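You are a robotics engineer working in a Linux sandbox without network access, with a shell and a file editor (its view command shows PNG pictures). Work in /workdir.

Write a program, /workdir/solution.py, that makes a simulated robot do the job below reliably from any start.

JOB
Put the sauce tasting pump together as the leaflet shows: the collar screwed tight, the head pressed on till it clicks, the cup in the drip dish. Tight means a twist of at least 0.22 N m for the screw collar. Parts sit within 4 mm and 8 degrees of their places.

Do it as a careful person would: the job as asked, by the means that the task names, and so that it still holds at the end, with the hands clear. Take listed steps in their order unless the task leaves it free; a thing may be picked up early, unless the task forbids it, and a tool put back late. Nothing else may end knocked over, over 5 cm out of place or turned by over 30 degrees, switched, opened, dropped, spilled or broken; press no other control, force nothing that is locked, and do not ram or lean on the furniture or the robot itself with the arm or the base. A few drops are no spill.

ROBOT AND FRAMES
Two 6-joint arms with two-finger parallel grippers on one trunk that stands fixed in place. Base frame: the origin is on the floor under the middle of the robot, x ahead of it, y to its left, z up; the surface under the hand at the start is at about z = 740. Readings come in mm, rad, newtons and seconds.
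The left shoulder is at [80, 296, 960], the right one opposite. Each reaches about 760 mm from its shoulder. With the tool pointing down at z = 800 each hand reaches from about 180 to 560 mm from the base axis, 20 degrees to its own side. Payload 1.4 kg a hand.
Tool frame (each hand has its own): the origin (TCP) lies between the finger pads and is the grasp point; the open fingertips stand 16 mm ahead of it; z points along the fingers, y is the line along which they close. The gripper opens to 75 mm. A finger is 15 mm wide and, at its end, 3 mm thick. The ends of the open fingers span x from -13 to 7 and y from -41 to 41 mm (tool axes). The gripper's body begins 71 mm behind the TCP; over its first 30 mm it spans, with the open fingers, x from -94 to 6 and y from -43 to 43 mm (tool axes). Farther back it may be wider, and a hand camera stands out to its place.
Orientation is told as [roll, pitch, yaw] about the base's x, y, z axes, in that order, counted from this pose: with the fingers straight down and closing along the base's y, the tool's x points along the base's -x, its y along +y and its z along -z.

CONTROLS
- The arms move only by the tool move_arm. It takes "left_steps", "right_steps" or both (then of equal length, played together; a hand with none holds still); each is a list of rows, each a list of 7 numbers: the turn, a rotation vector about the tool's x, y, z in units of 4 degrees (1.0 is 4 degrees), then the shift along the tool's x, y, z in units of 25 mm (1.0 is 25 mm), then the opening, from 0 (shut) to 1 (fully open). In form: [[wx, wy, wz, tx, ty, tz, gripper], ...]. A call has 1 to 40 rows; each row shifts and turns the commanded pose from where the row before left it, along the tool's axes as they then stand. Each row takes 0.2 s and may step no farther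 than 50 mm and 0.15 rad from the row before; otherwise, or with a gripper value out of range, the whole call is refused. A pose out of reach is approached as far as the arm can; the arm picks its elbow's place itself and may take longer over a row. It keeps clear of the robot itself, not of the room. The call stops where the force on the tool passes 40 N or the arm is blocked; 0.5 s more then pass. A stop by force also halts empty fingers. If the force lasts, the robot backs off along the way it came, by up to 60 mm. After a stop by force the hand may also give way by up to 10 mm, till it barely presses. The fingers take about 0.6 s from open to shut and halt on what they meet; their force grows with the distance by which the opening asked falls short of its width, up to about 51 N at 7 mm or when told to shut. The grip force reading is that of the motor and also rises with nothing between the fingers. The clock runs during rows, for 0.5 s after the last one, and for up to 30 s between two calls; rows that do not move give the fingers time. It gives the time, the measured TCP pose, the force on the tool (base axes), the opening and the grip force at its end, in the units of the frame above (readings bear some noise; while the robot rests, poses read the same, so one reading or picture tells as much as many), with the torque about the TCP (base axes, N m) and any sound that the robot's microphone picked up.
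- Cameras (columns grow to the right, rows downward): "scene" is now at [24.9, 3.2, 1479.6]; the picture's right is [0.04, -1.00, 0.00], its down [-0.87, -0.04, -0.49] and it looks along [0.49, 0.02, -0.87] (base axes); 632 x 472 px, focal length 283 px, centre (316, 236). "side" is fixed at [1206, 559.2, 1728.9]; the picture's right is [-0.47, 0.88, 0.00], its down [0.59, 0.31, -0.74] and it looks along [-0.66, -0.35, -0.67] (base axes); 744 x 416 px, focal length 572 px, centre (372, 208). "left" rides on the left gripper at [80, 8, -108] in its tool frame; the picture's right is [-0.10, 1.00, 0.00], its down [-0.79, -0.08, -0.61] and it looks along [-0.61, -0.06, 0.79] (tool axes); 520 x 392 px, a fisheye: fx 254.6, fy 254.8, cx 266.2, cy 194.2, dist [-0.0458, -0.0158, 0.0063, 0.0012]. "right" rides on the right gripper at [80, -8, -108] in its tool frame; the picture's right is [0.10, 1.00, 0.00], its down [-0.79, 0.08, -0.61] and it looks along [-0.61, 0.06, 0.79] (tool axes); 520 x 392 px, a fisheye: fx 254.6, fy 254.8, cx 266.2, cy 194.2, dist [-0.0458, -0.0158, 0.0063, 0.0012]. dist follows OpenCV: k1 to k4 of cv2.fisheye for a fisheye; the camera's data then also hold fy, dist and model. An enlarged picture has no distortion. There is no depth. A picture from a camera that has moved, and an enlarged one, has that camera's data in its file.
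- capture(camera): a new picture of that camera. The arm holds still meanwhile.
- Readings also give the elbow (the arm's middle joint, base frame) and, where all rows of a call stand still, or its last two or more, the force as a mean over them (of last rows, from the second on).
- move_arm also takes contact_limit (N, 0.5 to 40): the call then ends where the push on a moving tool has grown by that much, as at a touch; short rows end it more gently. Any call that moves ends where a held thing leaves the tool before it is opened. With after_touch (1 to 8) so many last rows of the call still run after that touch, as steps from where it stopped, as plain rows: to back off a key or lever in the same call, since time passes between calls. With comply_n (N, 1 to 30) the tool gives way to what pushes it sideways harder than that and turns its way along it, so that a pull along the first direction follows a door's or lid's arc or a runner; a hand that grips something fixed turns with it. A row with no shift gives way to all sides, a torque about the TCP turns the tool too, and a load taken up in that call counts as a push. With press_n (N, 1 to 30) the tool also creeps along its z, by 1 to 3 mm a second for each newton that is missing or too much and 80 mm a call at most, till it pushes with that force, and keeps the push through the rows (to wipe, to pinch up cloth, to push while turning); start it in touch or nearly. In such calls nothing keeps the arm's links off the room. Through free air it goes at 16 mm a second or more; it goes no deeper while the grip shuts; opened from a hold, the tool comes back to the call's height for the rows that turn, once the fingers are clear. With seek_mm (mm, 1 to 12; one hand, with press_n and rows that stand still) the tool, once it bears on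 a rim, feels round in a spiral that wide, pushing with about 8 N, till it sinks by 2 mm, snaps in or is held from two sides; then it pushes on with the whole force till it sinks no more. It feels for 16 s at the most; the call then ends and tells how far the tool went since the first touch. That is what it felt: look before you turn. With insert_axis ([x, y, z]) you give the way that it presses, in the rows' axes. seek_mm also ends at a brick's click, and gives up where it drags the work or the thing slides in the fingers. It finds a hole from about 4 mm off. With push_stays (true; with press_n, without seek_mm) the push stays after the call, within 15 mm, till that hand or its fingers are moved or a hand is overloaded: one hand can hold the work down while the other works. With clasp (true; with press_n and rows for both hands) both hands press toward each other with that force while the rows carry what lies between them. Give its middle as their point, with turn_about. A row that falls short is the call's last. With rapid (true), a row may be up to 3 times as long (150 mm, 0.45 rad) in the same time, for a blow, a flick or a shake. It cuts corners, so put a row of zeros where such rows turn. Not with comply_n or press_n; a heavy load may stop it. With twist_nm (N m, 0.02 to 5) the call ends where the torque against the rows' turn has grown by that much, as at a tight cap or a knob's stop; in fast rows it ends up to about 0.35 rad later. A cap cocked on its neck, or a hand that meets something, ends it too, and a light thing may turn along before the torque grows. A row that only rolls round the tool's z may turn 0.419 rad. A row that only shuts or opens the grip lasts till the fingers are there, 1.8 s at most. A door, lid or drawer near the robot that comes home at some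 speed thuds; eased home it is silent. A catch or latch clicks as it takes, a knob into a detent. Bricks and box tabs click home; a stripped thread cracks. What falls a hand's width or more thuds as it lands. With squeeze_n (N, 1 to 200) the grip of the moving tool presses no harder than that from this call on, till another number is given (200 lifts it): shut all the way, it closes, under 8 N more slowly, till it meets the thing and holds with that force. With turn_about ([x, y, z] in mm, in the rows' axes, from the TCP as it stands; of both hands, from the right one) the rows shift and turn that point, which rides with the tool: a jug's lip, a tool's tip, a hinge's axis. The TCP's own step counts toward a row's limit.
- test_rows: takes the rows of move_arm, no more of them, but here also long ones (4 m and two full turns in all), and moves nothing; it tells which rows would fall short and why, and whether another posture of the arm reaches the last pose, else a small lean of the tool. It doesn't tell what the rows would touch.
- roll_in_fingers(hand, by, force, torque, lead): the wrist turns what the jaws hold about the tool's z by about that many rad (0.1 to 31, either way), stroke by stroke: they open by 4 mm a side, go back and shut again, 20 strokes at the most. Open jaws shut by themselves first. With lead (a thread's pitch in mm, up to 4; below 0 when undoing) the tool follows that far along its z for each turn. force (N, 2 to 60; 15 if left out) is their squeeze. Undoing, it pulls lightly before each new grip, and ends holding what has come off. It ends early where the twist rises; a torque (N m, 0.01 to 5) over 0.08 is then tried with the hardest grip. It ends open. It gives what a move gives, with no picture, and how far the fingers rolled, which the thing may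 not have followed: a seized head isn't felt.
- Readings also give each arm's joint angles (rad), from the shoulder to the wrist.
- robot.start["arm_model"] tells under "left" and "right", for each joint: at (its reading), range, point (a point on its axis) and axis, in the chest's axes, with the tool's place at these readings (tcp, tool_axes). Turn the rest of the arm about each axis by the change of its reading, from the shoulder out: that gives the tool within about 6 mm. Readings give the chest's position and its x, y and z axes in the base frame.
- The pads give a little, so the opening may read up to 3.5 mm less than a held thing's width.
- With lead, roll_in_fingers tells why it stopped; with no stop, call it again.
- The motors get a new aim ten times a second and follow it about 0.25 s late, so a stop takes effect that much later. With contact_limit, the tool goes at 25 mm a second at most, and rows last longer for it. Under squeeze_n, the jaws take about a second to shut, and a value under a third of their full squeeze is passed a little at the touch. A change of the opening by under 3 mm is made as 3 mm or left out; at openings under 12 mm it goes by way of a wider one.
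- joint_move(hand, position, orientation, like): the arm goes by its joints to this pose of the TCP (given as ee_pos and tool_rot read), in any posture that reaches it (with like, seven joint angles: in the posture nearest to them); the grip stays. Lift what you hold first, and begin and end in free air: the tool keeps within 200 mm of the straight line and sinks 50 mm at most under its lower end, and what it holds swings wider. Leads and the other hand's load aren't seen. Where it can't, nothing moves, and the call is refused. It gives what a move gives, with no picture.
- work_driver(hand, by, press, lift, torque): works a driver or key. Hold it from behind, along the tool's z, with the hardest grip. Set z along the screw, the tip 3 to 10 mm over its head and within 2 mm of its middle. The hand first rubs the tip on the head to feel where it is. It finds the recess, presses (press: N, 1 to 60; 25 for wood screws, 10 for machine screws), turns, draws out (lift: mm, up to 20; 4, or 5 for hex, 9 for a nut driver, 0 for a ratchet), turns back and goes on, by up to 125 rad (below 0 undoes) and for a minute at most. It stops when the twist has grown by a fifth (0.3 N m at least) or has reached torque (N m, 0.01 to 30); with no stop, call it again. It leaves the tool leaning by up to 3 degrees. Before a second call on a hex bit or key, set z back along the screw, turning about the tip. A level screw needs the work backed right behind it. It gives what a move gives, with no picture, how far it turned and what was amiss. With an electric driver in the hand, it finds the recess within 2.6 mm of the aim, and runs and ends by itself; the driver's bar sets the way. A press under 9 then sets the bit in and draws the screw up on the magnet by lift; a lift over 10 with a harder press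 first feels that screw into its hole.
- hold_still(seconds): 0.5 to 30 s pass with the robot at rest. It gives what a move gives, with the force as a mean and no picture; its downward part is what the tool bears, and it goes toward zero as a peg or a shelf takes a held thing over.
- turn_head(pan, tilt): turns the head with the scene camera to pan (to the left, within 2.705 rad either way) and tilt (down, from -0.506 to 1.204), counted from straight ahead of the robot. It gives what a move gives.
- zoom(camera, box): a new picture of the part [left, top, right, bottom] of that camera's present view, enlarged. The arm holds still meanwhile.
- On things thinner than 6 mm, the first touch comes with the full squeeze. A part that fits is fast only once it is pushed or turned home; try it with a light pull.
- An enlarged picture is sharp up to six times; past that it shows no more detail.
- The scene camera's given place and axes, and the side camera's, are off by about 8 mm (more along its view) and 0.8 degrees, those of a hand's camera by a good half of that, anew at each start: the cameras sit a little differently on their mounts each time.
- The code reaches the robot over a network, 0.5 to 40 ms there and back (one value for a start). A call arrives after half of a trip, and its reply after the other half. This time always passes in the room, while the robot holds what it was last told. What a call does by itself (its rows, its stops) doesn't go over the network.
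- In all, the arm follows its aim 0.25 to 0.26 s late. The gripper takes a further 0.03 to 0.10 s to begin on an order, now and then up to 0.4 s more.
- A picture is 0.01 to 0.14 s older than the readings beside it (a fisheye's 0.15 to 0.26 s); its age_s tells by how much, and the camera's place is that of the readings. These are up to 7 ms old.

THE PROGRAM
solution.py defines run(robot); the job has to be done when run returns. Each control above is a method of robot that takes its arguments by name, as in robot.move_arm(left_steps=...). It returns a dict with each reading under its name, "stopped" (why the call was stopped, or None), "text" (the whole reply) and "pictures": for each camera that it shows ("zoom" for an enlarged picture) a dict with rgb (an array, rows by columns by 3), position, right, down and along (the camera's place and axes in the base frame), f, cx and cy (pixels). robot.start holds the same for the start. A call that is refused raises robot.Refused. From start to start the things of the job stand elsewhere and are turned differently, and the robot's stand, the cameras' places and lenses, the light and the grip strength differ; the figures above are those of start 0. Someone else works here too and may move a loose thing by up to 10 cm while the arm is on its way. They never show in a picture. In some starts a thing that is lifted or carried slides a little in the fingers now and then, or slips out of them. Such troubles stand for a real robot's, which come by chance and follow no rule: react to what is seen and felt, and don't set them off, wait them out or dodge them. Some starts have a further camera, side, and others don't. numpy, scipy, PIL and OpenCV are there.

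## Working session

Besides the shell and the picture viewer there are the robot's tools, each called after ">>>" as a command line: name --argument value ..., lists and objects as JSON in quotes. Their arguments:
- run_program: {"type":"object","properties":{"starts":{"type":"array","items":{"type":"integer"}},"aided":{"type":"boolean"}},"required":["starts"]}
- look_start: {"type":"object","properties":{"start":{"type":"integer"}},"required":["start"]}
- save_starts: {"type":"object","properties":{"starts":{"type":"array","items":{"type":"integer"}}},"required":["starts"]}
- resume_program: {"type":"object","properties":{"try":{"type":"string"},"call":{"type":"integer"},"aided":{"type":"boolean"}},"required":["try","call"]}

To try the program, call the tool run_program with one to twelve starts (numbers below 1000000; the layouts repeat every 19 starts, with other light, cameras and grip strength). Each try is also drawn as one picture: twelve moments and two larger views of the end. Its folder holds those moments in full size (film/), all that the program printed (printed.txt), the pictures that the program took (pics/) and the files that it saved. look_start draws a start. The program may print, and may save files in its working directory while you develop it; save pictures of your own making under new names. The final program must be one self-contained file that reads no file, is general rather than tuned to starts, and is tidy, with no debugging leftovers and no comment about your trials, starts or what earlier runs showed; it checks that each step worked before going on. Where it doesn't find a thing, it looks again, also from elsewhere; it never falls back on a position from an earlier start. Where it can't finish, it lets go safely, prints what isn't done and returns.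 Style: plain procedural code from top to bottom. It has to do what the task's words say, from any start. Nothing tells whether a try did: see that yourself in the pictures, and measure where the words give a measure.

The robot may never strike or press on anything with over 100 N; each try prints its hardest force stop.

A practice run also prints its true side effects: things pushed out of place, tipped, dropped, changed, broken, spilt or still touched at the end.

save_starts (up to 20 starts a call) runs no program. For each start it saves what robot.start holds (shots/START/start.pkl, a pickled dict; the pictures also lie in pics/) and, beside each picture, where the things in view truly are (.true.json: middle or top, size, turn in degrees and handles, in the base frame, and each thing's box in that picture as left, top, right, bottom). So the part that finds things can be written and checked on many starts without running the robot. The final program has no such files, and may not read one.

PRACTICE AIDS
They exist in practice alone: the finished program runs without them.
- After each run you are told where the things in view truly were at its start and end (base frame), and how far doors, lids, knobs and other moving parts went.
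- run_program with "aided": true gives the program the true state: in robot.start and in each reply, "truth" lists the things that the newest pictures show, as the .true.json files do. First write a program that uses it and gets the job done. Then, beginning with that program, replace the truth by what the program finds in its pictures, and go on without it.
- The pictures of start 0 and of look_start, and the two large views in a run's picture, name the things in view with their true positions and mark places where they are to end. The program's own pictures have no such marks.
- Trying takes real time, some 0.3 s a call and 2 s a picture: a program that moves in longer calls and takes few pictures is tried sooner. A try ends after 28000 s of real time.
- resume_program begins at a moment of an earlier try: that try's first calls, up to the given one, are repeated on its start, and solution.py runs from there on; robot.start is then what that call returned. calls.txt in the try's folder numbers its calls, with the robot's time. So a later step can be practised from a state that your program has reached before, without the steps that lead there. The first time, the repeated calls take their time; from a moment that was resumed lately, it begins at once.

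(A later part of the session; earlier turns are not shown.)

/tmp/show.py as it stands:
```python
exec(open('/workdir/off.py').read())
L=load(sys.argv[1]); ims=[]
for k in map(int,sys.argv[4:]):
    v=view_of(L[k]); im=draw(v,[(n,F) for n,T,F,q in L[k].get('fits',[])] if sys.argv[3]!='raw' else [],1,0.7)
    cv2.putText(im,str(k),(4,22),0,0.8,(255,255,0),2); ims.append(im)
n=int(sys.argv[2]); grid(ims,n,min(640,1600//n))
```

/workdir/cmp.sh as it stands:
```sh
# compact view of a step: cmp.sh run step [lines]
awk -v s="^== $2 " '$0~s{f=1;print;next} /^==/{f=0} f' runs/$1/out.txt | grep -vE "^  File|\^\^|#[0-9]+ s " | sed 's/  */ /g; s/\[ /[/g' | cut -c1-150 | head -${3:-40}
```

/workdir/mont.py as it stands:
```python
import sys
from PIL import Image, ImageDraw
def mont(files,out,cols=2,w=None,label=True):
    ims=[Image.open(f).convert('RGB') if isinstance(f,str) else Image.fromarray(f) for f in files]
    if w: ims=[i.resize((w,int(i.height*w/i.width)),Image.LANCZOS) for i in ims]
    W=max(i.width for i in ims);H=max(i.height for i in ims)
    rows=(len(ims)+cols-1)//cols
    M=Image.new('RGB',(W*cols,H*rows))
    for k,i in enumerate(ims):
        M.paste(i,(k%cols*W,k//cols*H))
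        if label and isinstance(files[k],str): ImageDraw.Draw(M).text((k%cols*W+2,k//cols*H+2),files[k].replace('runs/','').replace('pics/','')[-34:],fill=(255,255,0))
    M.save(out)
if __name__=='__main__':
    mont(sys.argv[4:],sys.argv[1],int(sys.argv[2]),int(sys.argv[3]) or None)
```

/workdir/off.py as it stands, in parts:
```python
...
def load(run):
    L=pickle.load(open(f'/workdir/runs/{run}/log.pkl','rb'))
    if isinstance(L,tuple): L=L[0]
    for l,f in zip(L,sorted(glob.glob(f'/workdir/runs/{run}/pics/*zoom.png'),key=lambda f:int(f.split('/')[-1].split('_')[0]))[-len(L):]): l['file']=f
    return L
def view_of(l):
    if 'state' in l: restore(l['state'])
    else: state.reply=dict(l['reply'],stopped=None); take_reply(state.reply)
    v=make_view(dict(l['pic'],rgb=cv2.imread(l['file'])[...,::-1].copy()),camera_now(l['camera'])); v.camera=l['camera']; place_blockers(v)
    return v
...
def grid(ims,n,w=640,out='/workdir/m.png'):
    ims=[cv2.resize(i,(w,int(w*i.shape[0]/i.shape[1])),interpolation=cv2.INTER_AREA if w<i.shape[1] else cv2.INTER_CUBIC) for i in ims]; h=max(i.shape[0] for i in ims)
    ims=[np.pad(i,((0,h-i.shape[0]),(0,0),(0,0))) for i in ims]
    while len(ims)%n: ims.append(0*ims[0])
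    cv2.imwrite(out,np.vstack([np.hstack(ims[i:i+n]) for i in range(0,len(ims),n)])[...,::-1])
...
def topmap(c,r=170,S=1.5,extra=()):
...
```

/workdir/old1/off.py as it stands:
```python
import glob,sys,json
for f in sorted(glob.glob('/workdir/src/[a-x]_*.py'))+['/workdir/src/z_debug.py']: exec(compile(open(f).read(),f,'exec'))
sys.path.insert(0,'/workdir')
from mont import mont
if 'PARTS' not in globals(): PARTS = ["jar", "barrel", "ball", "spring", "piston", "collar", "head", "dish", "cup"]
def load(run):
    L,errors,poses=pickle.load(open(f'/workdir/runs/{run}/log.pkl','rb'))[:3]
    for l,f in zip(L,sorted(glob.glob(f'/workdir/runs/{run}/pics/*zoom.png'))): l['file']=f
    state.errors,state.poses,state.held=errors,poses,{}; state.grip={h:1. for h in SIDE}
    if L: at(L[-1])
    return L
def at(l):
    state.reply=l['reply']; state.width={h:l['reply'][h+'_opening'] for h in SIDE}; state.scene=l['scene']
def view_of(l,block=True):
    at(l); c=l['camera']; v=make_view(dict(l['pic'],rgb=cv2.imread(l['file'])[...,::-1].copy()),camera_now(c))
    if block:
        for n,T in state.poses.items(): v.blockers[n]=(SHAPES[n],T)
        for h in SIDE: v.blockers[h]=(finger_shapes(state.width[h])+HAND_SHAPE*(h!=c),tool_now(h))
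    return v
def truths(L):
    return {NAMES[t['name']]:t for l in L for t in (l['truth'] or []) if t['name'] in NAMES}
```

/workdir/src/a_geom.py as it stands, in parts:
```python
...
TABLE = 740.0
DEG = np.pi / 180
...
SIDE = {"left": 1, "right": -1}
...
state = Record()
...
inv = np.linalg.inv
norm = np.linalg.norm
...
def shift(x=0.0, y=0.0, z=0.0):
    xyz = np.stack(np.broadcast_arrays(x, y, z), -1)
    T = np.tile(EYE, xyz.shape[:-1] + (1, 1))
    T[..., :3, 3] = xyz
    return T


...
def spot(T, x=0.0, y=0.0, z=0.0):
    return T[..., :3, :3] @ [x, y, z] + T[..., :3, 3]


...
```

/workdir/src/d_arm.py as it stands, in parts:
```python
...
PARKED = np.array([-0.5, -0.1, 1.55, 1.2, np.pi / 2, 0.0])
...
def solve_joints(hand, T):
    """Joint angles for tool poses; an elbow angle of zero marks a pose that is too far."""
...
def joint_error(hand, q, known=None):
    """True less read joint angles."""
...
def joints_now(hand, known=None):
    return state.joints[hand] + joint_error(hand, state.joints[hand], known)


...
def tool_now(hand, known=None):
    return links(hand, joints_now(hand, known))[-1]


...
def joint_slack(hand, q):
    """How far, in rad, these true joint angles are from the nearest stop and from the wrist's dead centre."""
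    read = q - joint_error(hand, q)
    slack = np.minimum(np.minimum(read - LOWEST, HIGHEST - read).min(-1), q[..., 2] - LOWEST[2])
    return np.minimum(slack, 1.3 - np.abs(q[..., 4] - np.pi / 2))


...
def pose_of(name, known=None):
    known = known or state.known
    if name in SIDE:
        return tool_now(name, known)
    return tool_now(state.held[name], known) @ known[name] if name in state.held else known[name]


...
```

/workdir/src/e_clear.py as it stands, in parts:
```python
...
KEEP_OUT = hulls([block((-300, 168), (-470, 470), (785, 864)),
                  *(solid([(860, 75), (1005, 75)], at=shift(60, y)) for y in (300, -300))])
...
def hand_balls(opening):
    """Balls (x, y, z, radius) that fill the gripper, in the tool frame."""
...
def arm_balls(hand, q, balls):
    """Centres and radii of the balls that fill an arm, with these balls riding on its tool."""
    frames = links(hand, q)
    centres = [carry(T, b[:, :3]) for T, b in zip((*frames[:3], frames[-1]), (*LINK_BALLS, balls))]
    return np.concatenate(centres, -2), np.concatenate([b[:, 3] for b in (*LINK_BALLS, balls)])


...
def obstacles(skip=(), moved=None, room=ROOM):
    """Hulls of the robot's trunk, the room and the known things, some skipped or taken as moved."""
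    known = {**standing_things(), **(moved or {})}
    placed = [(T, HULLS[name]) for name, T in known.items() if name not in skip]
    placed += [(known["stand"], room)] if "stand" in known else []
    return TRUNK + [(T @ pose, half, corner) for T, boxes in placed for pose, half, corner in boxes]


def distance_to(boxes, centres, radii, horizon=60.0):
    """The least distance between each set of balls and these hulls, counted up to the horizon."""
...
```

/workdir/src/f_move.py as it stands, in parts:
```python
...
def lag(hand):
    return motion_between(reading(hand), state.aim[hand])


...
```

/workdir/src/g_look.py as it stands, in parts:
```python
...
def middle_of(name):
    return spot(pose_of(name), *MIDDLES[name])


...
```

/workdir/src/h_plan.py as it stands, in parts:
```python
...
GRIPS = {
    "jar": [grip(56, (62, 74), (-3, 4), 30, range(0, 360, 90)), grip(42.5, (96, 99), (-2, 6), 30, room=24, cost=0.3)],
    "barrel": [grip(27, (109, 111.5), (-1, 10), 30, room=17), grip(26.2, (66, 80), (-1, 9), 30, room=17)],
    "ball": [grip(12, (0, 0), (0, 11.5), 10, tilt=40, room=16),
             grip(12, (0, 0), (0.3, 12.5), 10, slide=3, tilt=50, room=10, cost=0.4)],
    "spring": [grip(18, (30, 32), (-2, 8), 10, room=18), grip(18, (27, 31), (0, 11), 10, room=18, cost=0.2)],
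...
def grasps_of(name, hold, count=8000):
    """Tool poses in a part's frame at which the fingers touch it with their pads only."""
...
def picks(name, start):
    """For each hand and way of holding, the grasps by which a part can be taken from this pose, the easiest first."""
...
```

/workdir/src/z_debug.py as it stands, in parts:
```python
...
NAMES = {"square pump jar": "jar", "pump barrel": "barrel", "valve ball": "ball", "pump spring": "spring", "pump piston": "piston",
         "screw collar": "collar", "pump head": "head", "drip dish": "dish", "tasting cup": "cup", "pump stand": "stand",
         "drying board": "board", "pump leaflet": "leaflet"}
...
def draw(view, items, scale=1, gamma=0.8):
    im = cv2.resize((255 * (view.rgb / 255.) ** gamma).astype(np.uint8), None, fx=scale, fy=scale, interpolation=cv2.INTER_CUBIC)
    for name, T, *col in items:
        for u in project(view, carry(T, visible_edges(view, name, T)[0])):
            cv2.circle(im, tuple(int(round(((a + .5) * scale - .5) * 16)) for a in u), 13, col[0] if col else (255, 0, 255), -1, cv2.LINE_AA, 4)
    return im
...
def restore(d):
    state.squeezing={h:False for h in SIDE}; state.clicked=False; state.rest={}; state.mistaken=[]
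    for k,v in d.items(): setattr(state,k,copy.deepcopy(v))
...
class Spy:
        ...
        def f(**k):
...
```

```bash
cd /workdir; cat > /tmp/cs.py <<'E'
exec(open('/workdir/off.py').read())
for run in sys.argv[1:]:
    L=load(run); prev=None; cur={}
    for k,l in enumerate(L):
        for t in l['truth'] or []:
            if t['name'] in NAMES: cur[NAMES[t['name']]]=t
        if 'cup' not in cur: continue
        c=np.array(cur['cup']['centre'])
        restore(l['state'])
        near=[h for h in SIDE if norm(spot(tool_now(h))-c)<30]
        if c[2]<775 and c[2]>770 and 'dish' in state.fitted:
            if near: 
                h=near[0]; T=tool_now(h); prev=(h,T,c,k,state.width[h])
            elif prev:
                h,T,c0,k0,w=prev; print(run,k0,k,h,'shift',c-c0,'tool y',T[:3,1],'tool z',T[:3,2],'cup in tool',spot(inv(T),*c0),'w',w,'vs dish',c-cur['dish']['centre']); prev=None
E
python /tmp/cs.py 037_start84 037_start85 037_start87 037_start88 037_start90 037_start91 033_start59
```

```text
037_start84 255 256 right shift [0. 3. 0.] tool y [-0.4  -0.92 -0.02] tool z [ 0.66 -0.27 -0.7 ] cup in tool [-12.12  -1.59  21.32] w 38.7 vs dish [ 1.  4. 14.]
037_start84 266 267 left shift [ 4. -6.  0.] tool y [ 0.59  0.81 -0.  ] tool z [ 0.69 -0.5  -0.52] cup in tool [ 4.87  2.98 19.9 ] w 64.2 vs dish [ 5. -2. 14.]
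037_start84 273 274 left shift [-2.  2.  0.] tool y [ 0.61  0.79 -0.  ] tool z [ 0.68 -0.53 -0.5 ] cup in tool [ 7.41  4.32 19.03] w 63.8 vs dish [ 3.  0. 14.]
037_start85 272 273 left shift [ 1. -4.  0.] tool y [ 0.38  0.92 -0.01] tool z [ 0.79 -0.33 -0.51] cup in tool [11.8   2.53 16.23] w 64.5 vs dish [ 1.  0. 14.]
037_start87 274 275 right shift [0. 0. 0.] tool y [-0.48 -0.88  0.01] tool z [ 0.62 -0.35 -0.7 ] cup in tool [-12.63   3.22  23.33] w 39.2 vs dish [ 0.  0. 14.]
037_start88 227 228 right shift [3. 3. 0.] tool y [-0.68 -0.73 -0.03] tool z [ 0.55 -0.48 -0.68] cup in tool [-7.93  2.49 21.01] w 38.9 vs dish [ 4.  2. 14.]
037_start88 238 239 left shift [ 0. -5.  0.] tool y [ 0.64  0.77 -0.  ] tool z [ 0.66 -0.55 -0.52] cup in tool [ 5.49 -2.07 23.82] w 63.6 vs dish [ 4. -3. 14.]
037_start88 245 246 left shift [-1.  1.  0.] tool y [ 0.65  0.76 -0.  ] tool z [ 0.65 -0.55 -0.52] cup in tool [ 7.2  -1.57 22.71] w 63.8 vs dish [ 3. -2. 14.]
037_start90 242 243 right shift [-4.  2.  0.] tool y [-0.95  0.32  0.  ] tool z [ 0.27  0.8  -0.54] cup in tool [  3.92 -19.75  21.63] w 40.0 vs dish [-1.  2. 14.]
037_start91 248 249 left shift [-1.  4.  0.] tool y [ 0.52 -0.85  0.01] tool z [ 0.63  0.38 -0.68] cup in tool [-13.88  -1.93  19.27] w 36.8 vs dish [ 0.  4. 14.]
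037_start91 259 260 right shift [ 5. -3.  0.] tool y [-0.01  1.    0.  ] tool z [ 0.86  0.01 -0.52] cup in tool [ 8.77 -0.29 14.47] w 63.8 vs dish [ 5.  1. 14.]
037_start91 266 267 left shift [-3. -1.  0.] tool y [0.25 0.97 0.  ] tool z [ 0.83 -0.21 -0.51] cup in tool [12.23 -0.68 14.61] w 63.8 vs dish [ 2.  0. 14.]
033_start59 274 275 right shift [ 0. -1.  0.] tool y [-0.93  0.37 -0.01] tool z [ 0.31  0.78 -0.54] cup in tool [ 9.89  5.53 12.86] w 38.1 vs dish [ 2.  0. 14.]
033_start59 285 286 right shift [0. 2. 0.] tool y [-0.75  0.67  0.  ] tool z [ 0.57  0.64 -0.5 ] cup in tool [12.25  2.86 11.83] w 64.0 vs dish [ 2.  2. 14.]
033_start59 292 293 right shift [-1.  0.  0.] tool y [-0.75  0.66 -0.01] tool z [ 0.58  0.64 -0.51] cup in tool [12.5   4.74 12.19] w 64.0 vs dish [ 1.  2. 14.]
```

```bash
cd /workdir; grep -h '!!' runs/037_start{84,85,88,90,91}/out.txt | cut -c1-200; cat > /tmp/lag.py <<'E'
exec(open('/workdir/off.py').read())
for run in sys.argv[1:]:
    L=load(run); last={h:np.zeros(6) for h in SIDE}; print(run)
    for k,l in enumerate(L):
        restore(l['state'])
        for h in SIDE:
            if norm(joints_now(h)-PARKED)<0.25:
                g=lag(h)/([DEG]*3+[1]*3)
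                if norm(g-last[h])>1.8: print('  ',k,l['call'],h,np.round(g,1)); last[h]=g
E
python /tmp/lag.py 037_start84 037_start85 037_start88
```

```text
   !! 1253 move_arm None ['heard: snap']
   !! 1165 move_arm None ['heard: snap']
   !! 1467 move_arm stopped in row 13 (right hand): the held thing left the tool; the commanded pose is now the measured one []
   !! 1525 move_arm stopped in row 5 (left hand): the held thing left the tool; the commanded pose is now the measured one []
   !! 1133 move_arm None ['heard: snap']
   !! 1235 move_arm None ['heard: snap']
   !! 1249 move_arm None ['heard: snap']
037_start84
   0 5 left [-0.  -0.4 -0.1  0.2 -0.6  1.9]
   0 5 right [-0.1 -0.5 -0.1  0.4  1.   2.2]
   30 55 left [ 0.4 -0.3 -0.1 -3.2  0.8 -0.1]
   37 76 right [-0.2 -0.1 -0.1 -0.7 -1.6  1.3]
   60 212 left [ 0.3 -0.3 -0.1 -0.7  3.1  1.5]
   60 212 right [-0.1 -0.  -0.3  1.   0.1  0.9]
   69 269 left [ 0.3  0.  -0.1 -0.6  1.8  0.1]
   70 272 right [ 0.2 -0.3 -0.   2.  -1.9 -1.6]
   93 423 right [-0.1  0.2  0.1  0.8 -0.1 -0.5]
   99 470 right [ 0.2  0.3 -0.2  2.2 -0.9 -2.5]
   115 548 left [-0.2 -0.2  0.2 -0.2 -0.9  1.8]
   136 660 right [ 0.1  0.2 -0.2  1.5 -1.3 -0.5]
   162 780 left [-0.  -0.4  0.1 -1.9  0.6  2. ]
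   169 825 right [-0.3 -0.2 -0.5  2.  -0.1  1.1]
   192 1012 left [-0.2 -0.3  0.  -0.7 -0.5  1.1]
   199 1144 left [ 0.3 -0.2  0.3  0.2  1.1  2.4]
   199 1144 right [-0.3  0.1 -0.3  1.3 -4.2 -1.3]
   218 1269 left [ 0.  -0.1  0.1 -2.3 -2.5  2.3]
   218 1269 right [-0.6 -0.2 -0.3  0.5 -5.1  1. ]
   239 1390 left [-0.   0.   0.1 -0.4 -1.8  0.6]
   239 1390 right [-0.5  0.  -0.2 -0.2 -4.  -1.1]
   269 1562 right [-0.3  0.1 -0.2  0.6 -5.5 -0.1]
037_start85
   0 5 left [ 0.3 -0.4 -0.1  0.5  1.2  3.2]
   0 5 right [-0.3 -0.5 -0.1  0.5  0.2  1.7]
   30 55 left [ 0.2  0.2  0.1 -2.1  1.   1.5]
   37 76 right [ 0.2  0.2 -0.3 -1.3  0.   0.8]
   60 212 right [-0.5 -0.1  0.   0.4 -0.1  2.3]
   79 349 left [-0.1  0.4  0.3 -0.5  1.1  0.6]
   140 683 left [ 0.5  0.1  0.1 -1.1 -0.2  1.3]
   163 839 right [-0.5 -0.1  0.1  1.7 -1.8  2.1]
   169 976 right [-0.3  0.1  0.1  2.  -1.1  0.4]
   172 1009 left [ 0.2  0.1  0.1 -5.2  2.1  4.3]
   172 1009 right [ 0.   0.1 -0.2  0.9  0.8  0.8]
   182 1069 left [-0.  -0.1 -0.1 -6.2  0.2  3.7]
   199 1183 right [-0.4 -0.2  0.1  0.4 -1.   3.1]
   206 1240 right [-0.1 -0.  -0.1  1.7 -2.1  1.2]
   220 1341 left [ 0.3  0.2  0.1 -6.6  2.9  5.4]
   237 1431 right [-0.4  0.1 -0.3  1.3 -0.6  2.8]
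   245 1474 left [ 0.  -0.1 -0.   0.   0.   0. ]
   245 1474 right [-0.1 -0.4 -0.3 -1.2 -1.1  1.8]
   262 1533 right [0. 0. 0. 0. 0. 0.]
   268 1557 right [-0.5 -0.  -0.2 -0.8 -0.3  2.4]
037_start88
   0 5 right [ 0.1 -0.1 -0.2 -0.5 -1.6  1.3]
   30 55 left [ 0.2  0.1 -0.1 -0.8  0.6  2.3]
   54 178 right [-0.  -0.1 -0.4 -0.4  0.1 -0. ]
   56 183 left [ 0.2  0.   0.2 -1.1  0.9  0. ]
   75 347 left [ 0.2  0.1  0.3 -2.4  1.2  2.1]
   75 347 right [-0.3 -0.1 -0.2 -2.3  0.6  0.9]
   90 451 right [-0.3 -0.3 -0.2 -0.7  0.3 -0.5]
   91 453 left [ 0.1  0.1  0.1 -0.5  1.3 -0.9]
   108 537 right [-0.  -0.1 -0.2 -0.9  1.2  2.7]
   132 687 left [ 0.2 -0.2 -0.  -0.5  1.4  1.8]
   146 770 left [ 0.2 -0.2  0.1  0.6  0.8  0.4]
   165 929 left [ 0.1 -0.  -0.1  1.3  0.1 -1.1]
   173 1036 left [ 0.3 -0.   0.2 -0.2  2.4  3. ]
   173 1036 right [-0.4 -0.  -0.3 -1.6 -1.4  2.6]
   190 1149 left [-0.2  0.   0.4 -0.7 -0.3 -0.3]
   190 1149 right [-0.5 -0.1 -0.  -3.6 -1.7  3.1]
   213 1277 left [ 0.  -0.1  0.4  0.9  0.4  1.3]
   234 1401 right [-0.  -0.1 -0.2 -2.5 -0.3  2.5]
   241 1458 right [-0.4 -0.   0.2 -4.3 -1.4  2.8]
```

```bash
cd /workdir; sh cmp.sh 037_start87 6 100 | grep -E "barrel|take|width" | head -34 | cut -c1-90; python - <<'E'
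exec(open('/workdir/off.py').read())
L=load('037_start87')
ks=[k for k,l in enumerate(L) if 760<l['call']<935 and abs(l['state']['width']['left']-44)<2 or 760<l['call']<935 and abs(l['state']['width']['right']-44)<2]
print(ks,[L[k]['call'] for k in ks])
E
```

```text
== 6 the barrel in the middle of the jar at call 721 t 717
 #143 l barrel q0.72 sh0.63 s1 d[-0.1 0.1 -0.1][-0.1 -0.3 0.9]
 #144 r barrel q0.80 sh0.62 s1 d[0.1 0.1 0. ][0.2 -0.9 -0.2]
 misplaced barrel [0. 0. 0. 0.55 -3.77 0. ]
 #146 r barrel q0.62 sh0.67 s1 d[0.1 0. 0. ][-0.9 0.4 1.1]
 #147 r barrel q0.46 sh0.65 s0 d[0.1 -0. -0. ][1. -0.2 0.9]
 #148 r barrel q0.55 sh0.63 s0 d[-0. -0. -0.][0.4 -0.2 0.5]
 take: missing -3.44 lag [0.71 0.65 -0.92]
 #149 r barrel q0.66 sh0.61 s0 d[-0.2 0. -0. ][0. -0.5 0.1]
 width 37.0 force 30.6
 TROUBLE the fingers missed the barrel
 #150 l barrel q0.77 sh0.62 s0 d[0.1 -0.1 -0.3][-0.8 1.7 0.3]
 #151 r barrel q0.75 sh0.63 s0 d[0.1 0. 0. ][0.2 -0.6 -0.1]
 misplaced barrel [0. 0. 0. 0.38 -4.5 0. ]
 #153 r barrel q0.63 sh0.68 s0 d[0.1 -0.1 0. ][-0. -0.2 1. ]
 #154 r barrel q0.57 sh0.65 s0 d[-0.1 -0.1 0. ][0.4 -0.4 0.9]
 #155 r barrel q0.51 sh0.63 s1 d[-0. 0.2 -0.1][0.3 -0.9 0.4]
 take: missing -0.18 lag [0.6 0.57 -2.45]
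 #156 r barrel q0.57 sh0.63 s0 d[0. 0.1 0. ][0.2 -0.1 0.2]
 width 36.9 force 25.6
 TROUBLE the fingers missed the barrel
 #157 l barrel q0.77 sh0.62 s1 d[0.1 -0.1 0.2][-1. 1.9 0.2]
 #158 r barrel q0.82 sh0.62 s0 d[0. -0. 0.5][0.2 -0.7 -0.2]
 misplaced barrel [0. 0. 0. 0.14 -4.68 0. ]
 #160 r barrel q0.62 sh0.67 s0 d[0.1 -0.1 0.1][0.7 -1. 1.2]
 #161 r barrel q0.58 sh0.65 s0 d[0. -0.1 0. ][0.5 -0.6 0.9]
 #162 r barrel q0.52 sh0.64 s1 d[-0.1 -0. 0.2][-0.6 0.6 0.4]
 take: missing -1.61 lag [0.08 0.91 -2.13]
 #163 r barrel q0.58 sh0.62 s0 d[0. 0.1 0.3][-0.2 0.7 0.4]
 width 36.7 force 30.6
 TROUBLE the fingers missed the barrel
 #164 l barrel q0.77 sh0.62 s0 d[0.1 -0. -1.1][-1. 1.2 0.3]
 #165 r barrel q0.82 sh0.62 s1 d[0. 0.1 0.1][0.3 -0.8 -0.2]
 misplaced barrel [0. 0. 0. 0. -4.64 0. ]
[149, 152, 153, 154, 155, 156, 157, 158, 159, 160, 161, 162, 163, 164, 165, 166, 167, 168, 169, 170] [769, 787, 790, 795, 799, 807, 815, 819, 825, 837, 841, 847, 865, 873, 877, 883, 891, 898, 905, 919]
```

```bash
cd /workdir; python /tmp/show.py 037_start87 3 raw 149 156 163 170 144 150; python - <<'E'
exec(open('/workdir/off.py').read())
L=load('037_start87')
for k in (149,156,163,170):
    restore(L[k]['state']); G=inv(pose_of('barrel'))@tool_now('right'); print(k,spot(G),spot(G,-5,0,15.7),spot(G,5.6,0,15.7),G[:3,2],G[:3,1])
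E
```

```text
149 [  1.93   6.07 116.14] [ -1.13  -5.3  104.61] [ 1.3   3.74 99.65] [-0.12 -0.45 -0.88] [ 0.97 -0.26 -0.  ]
156 [  3.8    3.78 119.74] [ -4.22  -3.96 107.6 ] [  2.68   2.74 103.14] [-0.3  -0.29 -0.91] [ 0.7  -0.72 -0.  ]
163 [  3.92   3.36 118.51] [ -4.09  -4.35 106.35] [  2.84   2.32 101.91] [-0.3  -0.29 -0.91] [ 0.69 -0.72  0.  ]
170 [  2.09   4.88 119.42] [ -0.99  -6.47 107.89] [  1.46   2.57 102.93] [-0.12 -0.45 -0.88] [ 0.97 -0.26 -0.  ]
```

View /workdir/m.png

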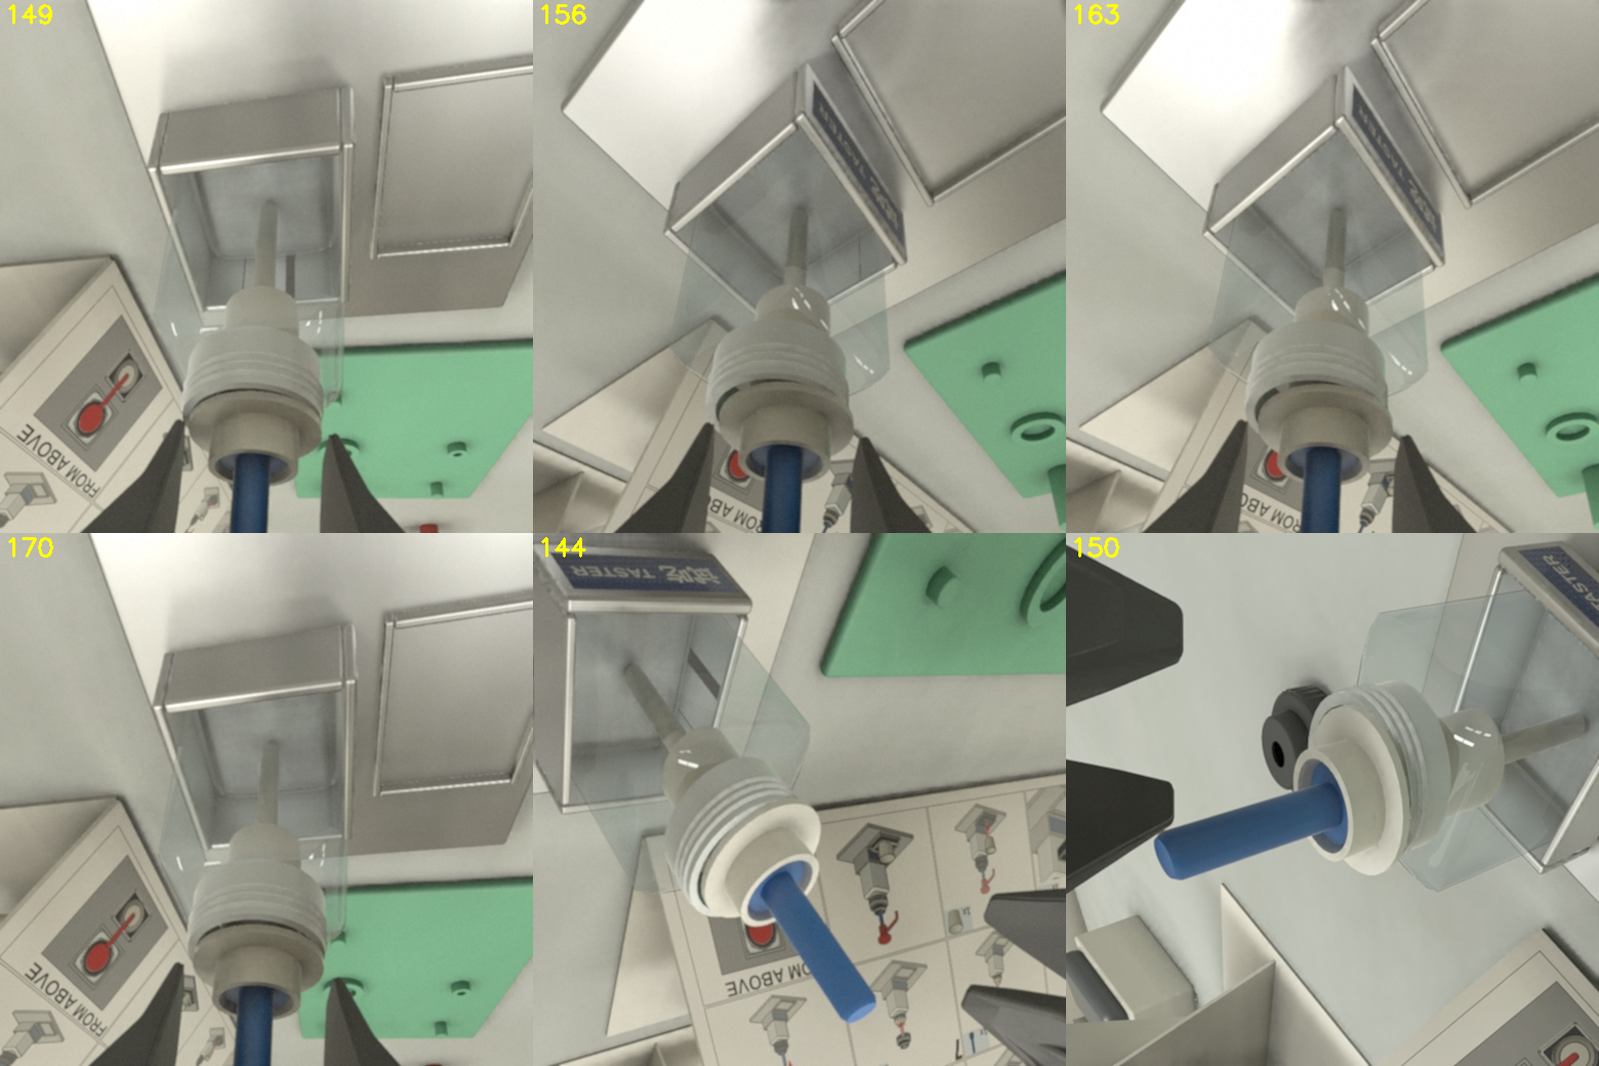

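```bash
cd /workdir; cat /tmp/pl.sh; cat /tmp/pl.py 2>/dev/null | head -40; cat > /tmp/un.py <<'E'
exec(open('/workdir/off.py').read())
def st(run,name,call):
    L=load(run); l=[l for l in L if l['call']<=call and name in l['state']['known']][-1]; restore(l['state']); return l,L
for run,name,call in (('037_start86','head',1017),('037_start89','barrel',216)):
    l,L=st(run,name,call); print(run,name,middle_of(name),pose_of(name)[:3,2],pose_of(name)[:3,0],'board',spot(pose_of('board')))
    ch=picks(name,pose_of(name)); print([(h,g.width,len(c),np.round(c[:1],2)) for h,g,G,c in ch])
    boxes=obstacles()
    for hold in GRIPS[name]:
        for hand in SIDE:
            G=grasps_of(name,hold); T=pose_of(name)@G; T=T[np.abs(T[:,2,1])<0.25]
            q=solve_joints(hand,shift(z=np.array([0,12,30,70.]))[:,None]@T); s=joint_slack(hand,q).min(0); ok=s>0.02
            if not ok.any(): print(' ',hand,hold.width,len(T),'no IK',s.max()); continue
            q=q[:,ok]; balls=hand_balls(hold.opening); balls[:,3]+=np.clip(-balls[:,2]/15,0,6)
            c,r=arm_balls(hand,q,balls); a=distance_to(boxes,c,r).min(0); t=((c[...,2]-r).min(-1)-TABLE).min(0); k=distance_to(KEEP_OUT,*arm_balls(hand,q-joint_error(hand,q),balls)).min(0)
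            m=np.minimum(np.minimum(a,t),k); b=np.argsort(-m)[:3]
            print(' ',hand,hold.width,len(T),ok.sum(),[(round(a[i],1),round(t[i],1),round(k[i],1),round(s[ok][i],2)) for i in b])
    cv2.imwrite(f'/workdir/m_{name}.png',topmap(middle_of(name)))
E
python /tmp/un.py
```

```text
(python /tmp/plan19.py 0 $* > /tmp/p0.txt & python /tmp/plan19.py 1 $* > /tmp/p1.txt; wait); cat /tmp/p0.txt /tmp/p1.txt | sort -n | python -c "
import sys,re
for l in sys.stdin:
    k,rest=l.split(' ',1); P=rest.split('|'); print(k,[p.strip() for p in P if 'VIA' in p or 'NONE' in p or float(re.search(r'\d\.\d\d',p).group())>1.0], l.split()[-1])"
037_start86 head [240.2  189.68 758.19] [-0.53  0.79  0.3 ] [ 0.83  0.56 -0.03] board [319.93 196.66 740.43]
[('left', 38, 0, array([], dtype=float64)), ('right', 38, 0, array([], dtype=float64))]Traceback (most recent call last):
  File "/tmp/un.py", line 12, in <module>
    if not ok.any(): print(' ',hand,hold.width,len(T),'no IK',s.max()); continue
                                                              ~~~~~^^
    return umr_maximum(a, axis, None, out, keepdims, initial, where)
ValueError: zero-size array to reduction operation maximum which has no identity
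```

```bash
cd /workdir; python - <<E
import json
t=json.load(open('truth19.json'))
for k in t: print(k,[(n.split()[-1],x['centre'][2],x['tilt']) for n,x in t[k].items() if (x['tilt']>1 and 'barrel' not in n) or 'barrel' in n and x['tilt']<79])
E
cat /tmp/plan19.py; grep -n "head" runs/037_start86/out.txt | head -12 | cut -c1-200; sed -i "s/if not ok.any(): print(' ',hand,hold.width,len(T),'no IK',s.max()); continue/if not ok.any(): print(' ',hand,hold.width,len(T),'no IK',s.max(initial=-9)); continue/" /tmp/un.py; python /tmp/un.py; python - <<'E'
exec(open('/workdir/off.py').read())
ims=[]
for run,name in (('037_start86','head'),('037_start89','barrel')):
    L=load(run); ks=[k for k,l in enumerate(L) if any(f[0]==name for f in l.get('fits',[]))]; print(ks[:20])
    for k in ks[:1]+ks[-1:]:
        v=view_of(L[k]); ims.append(draw(v,[(n,F) for n,T,F,q in L[k]['fits'] if n==name],1,0.7))
grid(ims,2)
E
```

```text
0 [('head', 762.0, 7)]
1 []
2 []
3 []
4 []
5 []
6 [('head', 762.0, 7)]
7 []
8 []
9 [('barrel', 756.0, 76), ('head', 762.0, 7)]
10 [('head', 756.0, 72)]
11 []
12 [('barrel', 757.0, 76)]
13 []
14 []
15 []
16 [('barrel', 756.0, 76), ('piston', 748.0, 95)]
17 [('head', 762.0, 7)]
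18 []
exec(open('/workdir/off.py').read())
for k in range(int(sys.argv[1]),19,2):
    layout(k); o=[]; t0=time.time()
    for n in SEATS:
        if n not in state.known: continue
        if len(sys.argv)<3 or n in sys.argv:
            try:
                b,d=plan_carry(n); st=state.known[n]
                tilt=lambda T:int(np.degrees(np.arccos(-T[2,2]))*np.sign(-T[2,0]))
                o.append(f"{n[:4]} {'' if d else 'VIA '}{b.hand[0]}{b.hold.width:.0f} {b.cost:.2f} {tilt(st@b.grasp)}/{tilt(b.goal@b.grasp)}")
            except Trouble: o.append(n+' NONE')
        state.known[n]=seat_of(n)
    print(k,'|'.join(o),round(time.time()-t0))
8:    located head 0.83 scene [239.98 191.28 760.3 ] [-0.09 -0.95  0.3 ]
9:      #14 s head q0.76 sh0.99 s4 d[ 2.  -2.3 -7.5][ 2.9 -2.3  0.5]
38:   off truth: {'jar': [-1.0, -3.0, 0.0], 'ball': [1.0, 4.0, -0.0], 'spring': [0.0, 1.0, 0.0], 'piston': [-0.0, 2.0, 0.0], 'dish': [-3.0, -4.0, -0.0], 'cup': [-1.0, -1.0, 0.0], 'collar': [0.0, -2.0,
45:      #37 s head q0.79 sh0.99 s0 d[ 0.1 -0.1 -0. ][ 0.  -0.   0.1]
89:      #63 s head q0.82 sh0.99 s0 d[-0.1 -0.1 -0.1][ 0.   0.  -0.1]
111:      #73 s head q0.80 sh0.99 s0 d[ 0.  -0.1 -0. ][0.  0.  0.1]
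169:      #92 s head q0.79 sh0.99 s0 d[ 0.  -0.1  0. ][0.  0.  0.1]
208:      #108 s head q0.81 sh0.99 s0 d[ 0.  -0.1 -0.1][-0. -0.  0.]
253:      #126 s head q0.84 sh0.99 s0 d[-0.  -0.1 -0.1][ 0.   0.1 -0. ]
259:      #127 r head q0.79 sh0.93 s1 d[ 0.2 -0.2 -0. ][ 1.4  0.9 -2.9]
314:      #152 s head q0.80 sh0.99 s0 d[ 0.  -0.1 -0.1][-0.4 -0.1  0.1]
419:== 9 the head clicked on at call 1012 t 1102
037_start86 head [240.2  189.68 758.19] [-0.53  0.79  0.3 ] [ 0.83  0.56 -0.03] board [319.93 196.66 740.43]
[('left', 38, 0, array([], dtype=float64)), ('right', 38, 0, array([], dtype=float64))]
  left 38 0 no IK -9.0
  right 38 0 no IK -9.0
037_start89 barrel [193.73 246.42 756.47] [-0.38  0.91  0.14] [ 0.03 -0.14  0.99] board [326.24 221.72 739.99]
[('left', 27, 0, array([], dtype=float64)), ('right', 27, 0, array([], dtype=float64)), ('left', 26.2, 0, array([], dtype=float64)), ('right', 26.2, 0, array([], dtype=float64))]
  left 27 229 59 [(np.float64(-29.4), np.float64(11.7), np.float64(-41.7), np.float64(0.09)), (np.float64(-34.2), np.float64(13.1), np.float64(-45.5), np.float64(0.12)), (np.float64(-37.7), np.float64(13.9), np.float64(-48.6), np.float64(0.21))]
  right 27 229 no IK -0.33
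  left 26.2 792 202 [(np.float64(6.0), np.float64(4.8), np.float64(-7.7), np.float64(0.59)), (np.float64(4.6), np.float64(4.7), np.float64(-8.2), np.float64(0.47)), (np.float64(4.8), np.float64(6.1), np.float64(-8.7), np.float64(0.57))]
  right 26.2 792 117 [(np.float64(1.1), np.float64(3.1), np.float64(-5.5), np.float64(0.57)), (np.float64(-1.7), np.float64(5.1), np.float64(-8.8), np.float64(0.65)), (np.float64(-2.2), np.float64(5.9), np.float64(-9.5), np.float64(0.63))]
[14, 37, 63, 73, 92, 108, 126, 127, 152, 184, 195, 206, 217, 228, 239, 250, 261, 272, 283, 294]
[48, 80, 93, 106, 121, 136, 137, 138, 141, 154, 167, 180, 193, 206, 219, 232, 245]
```

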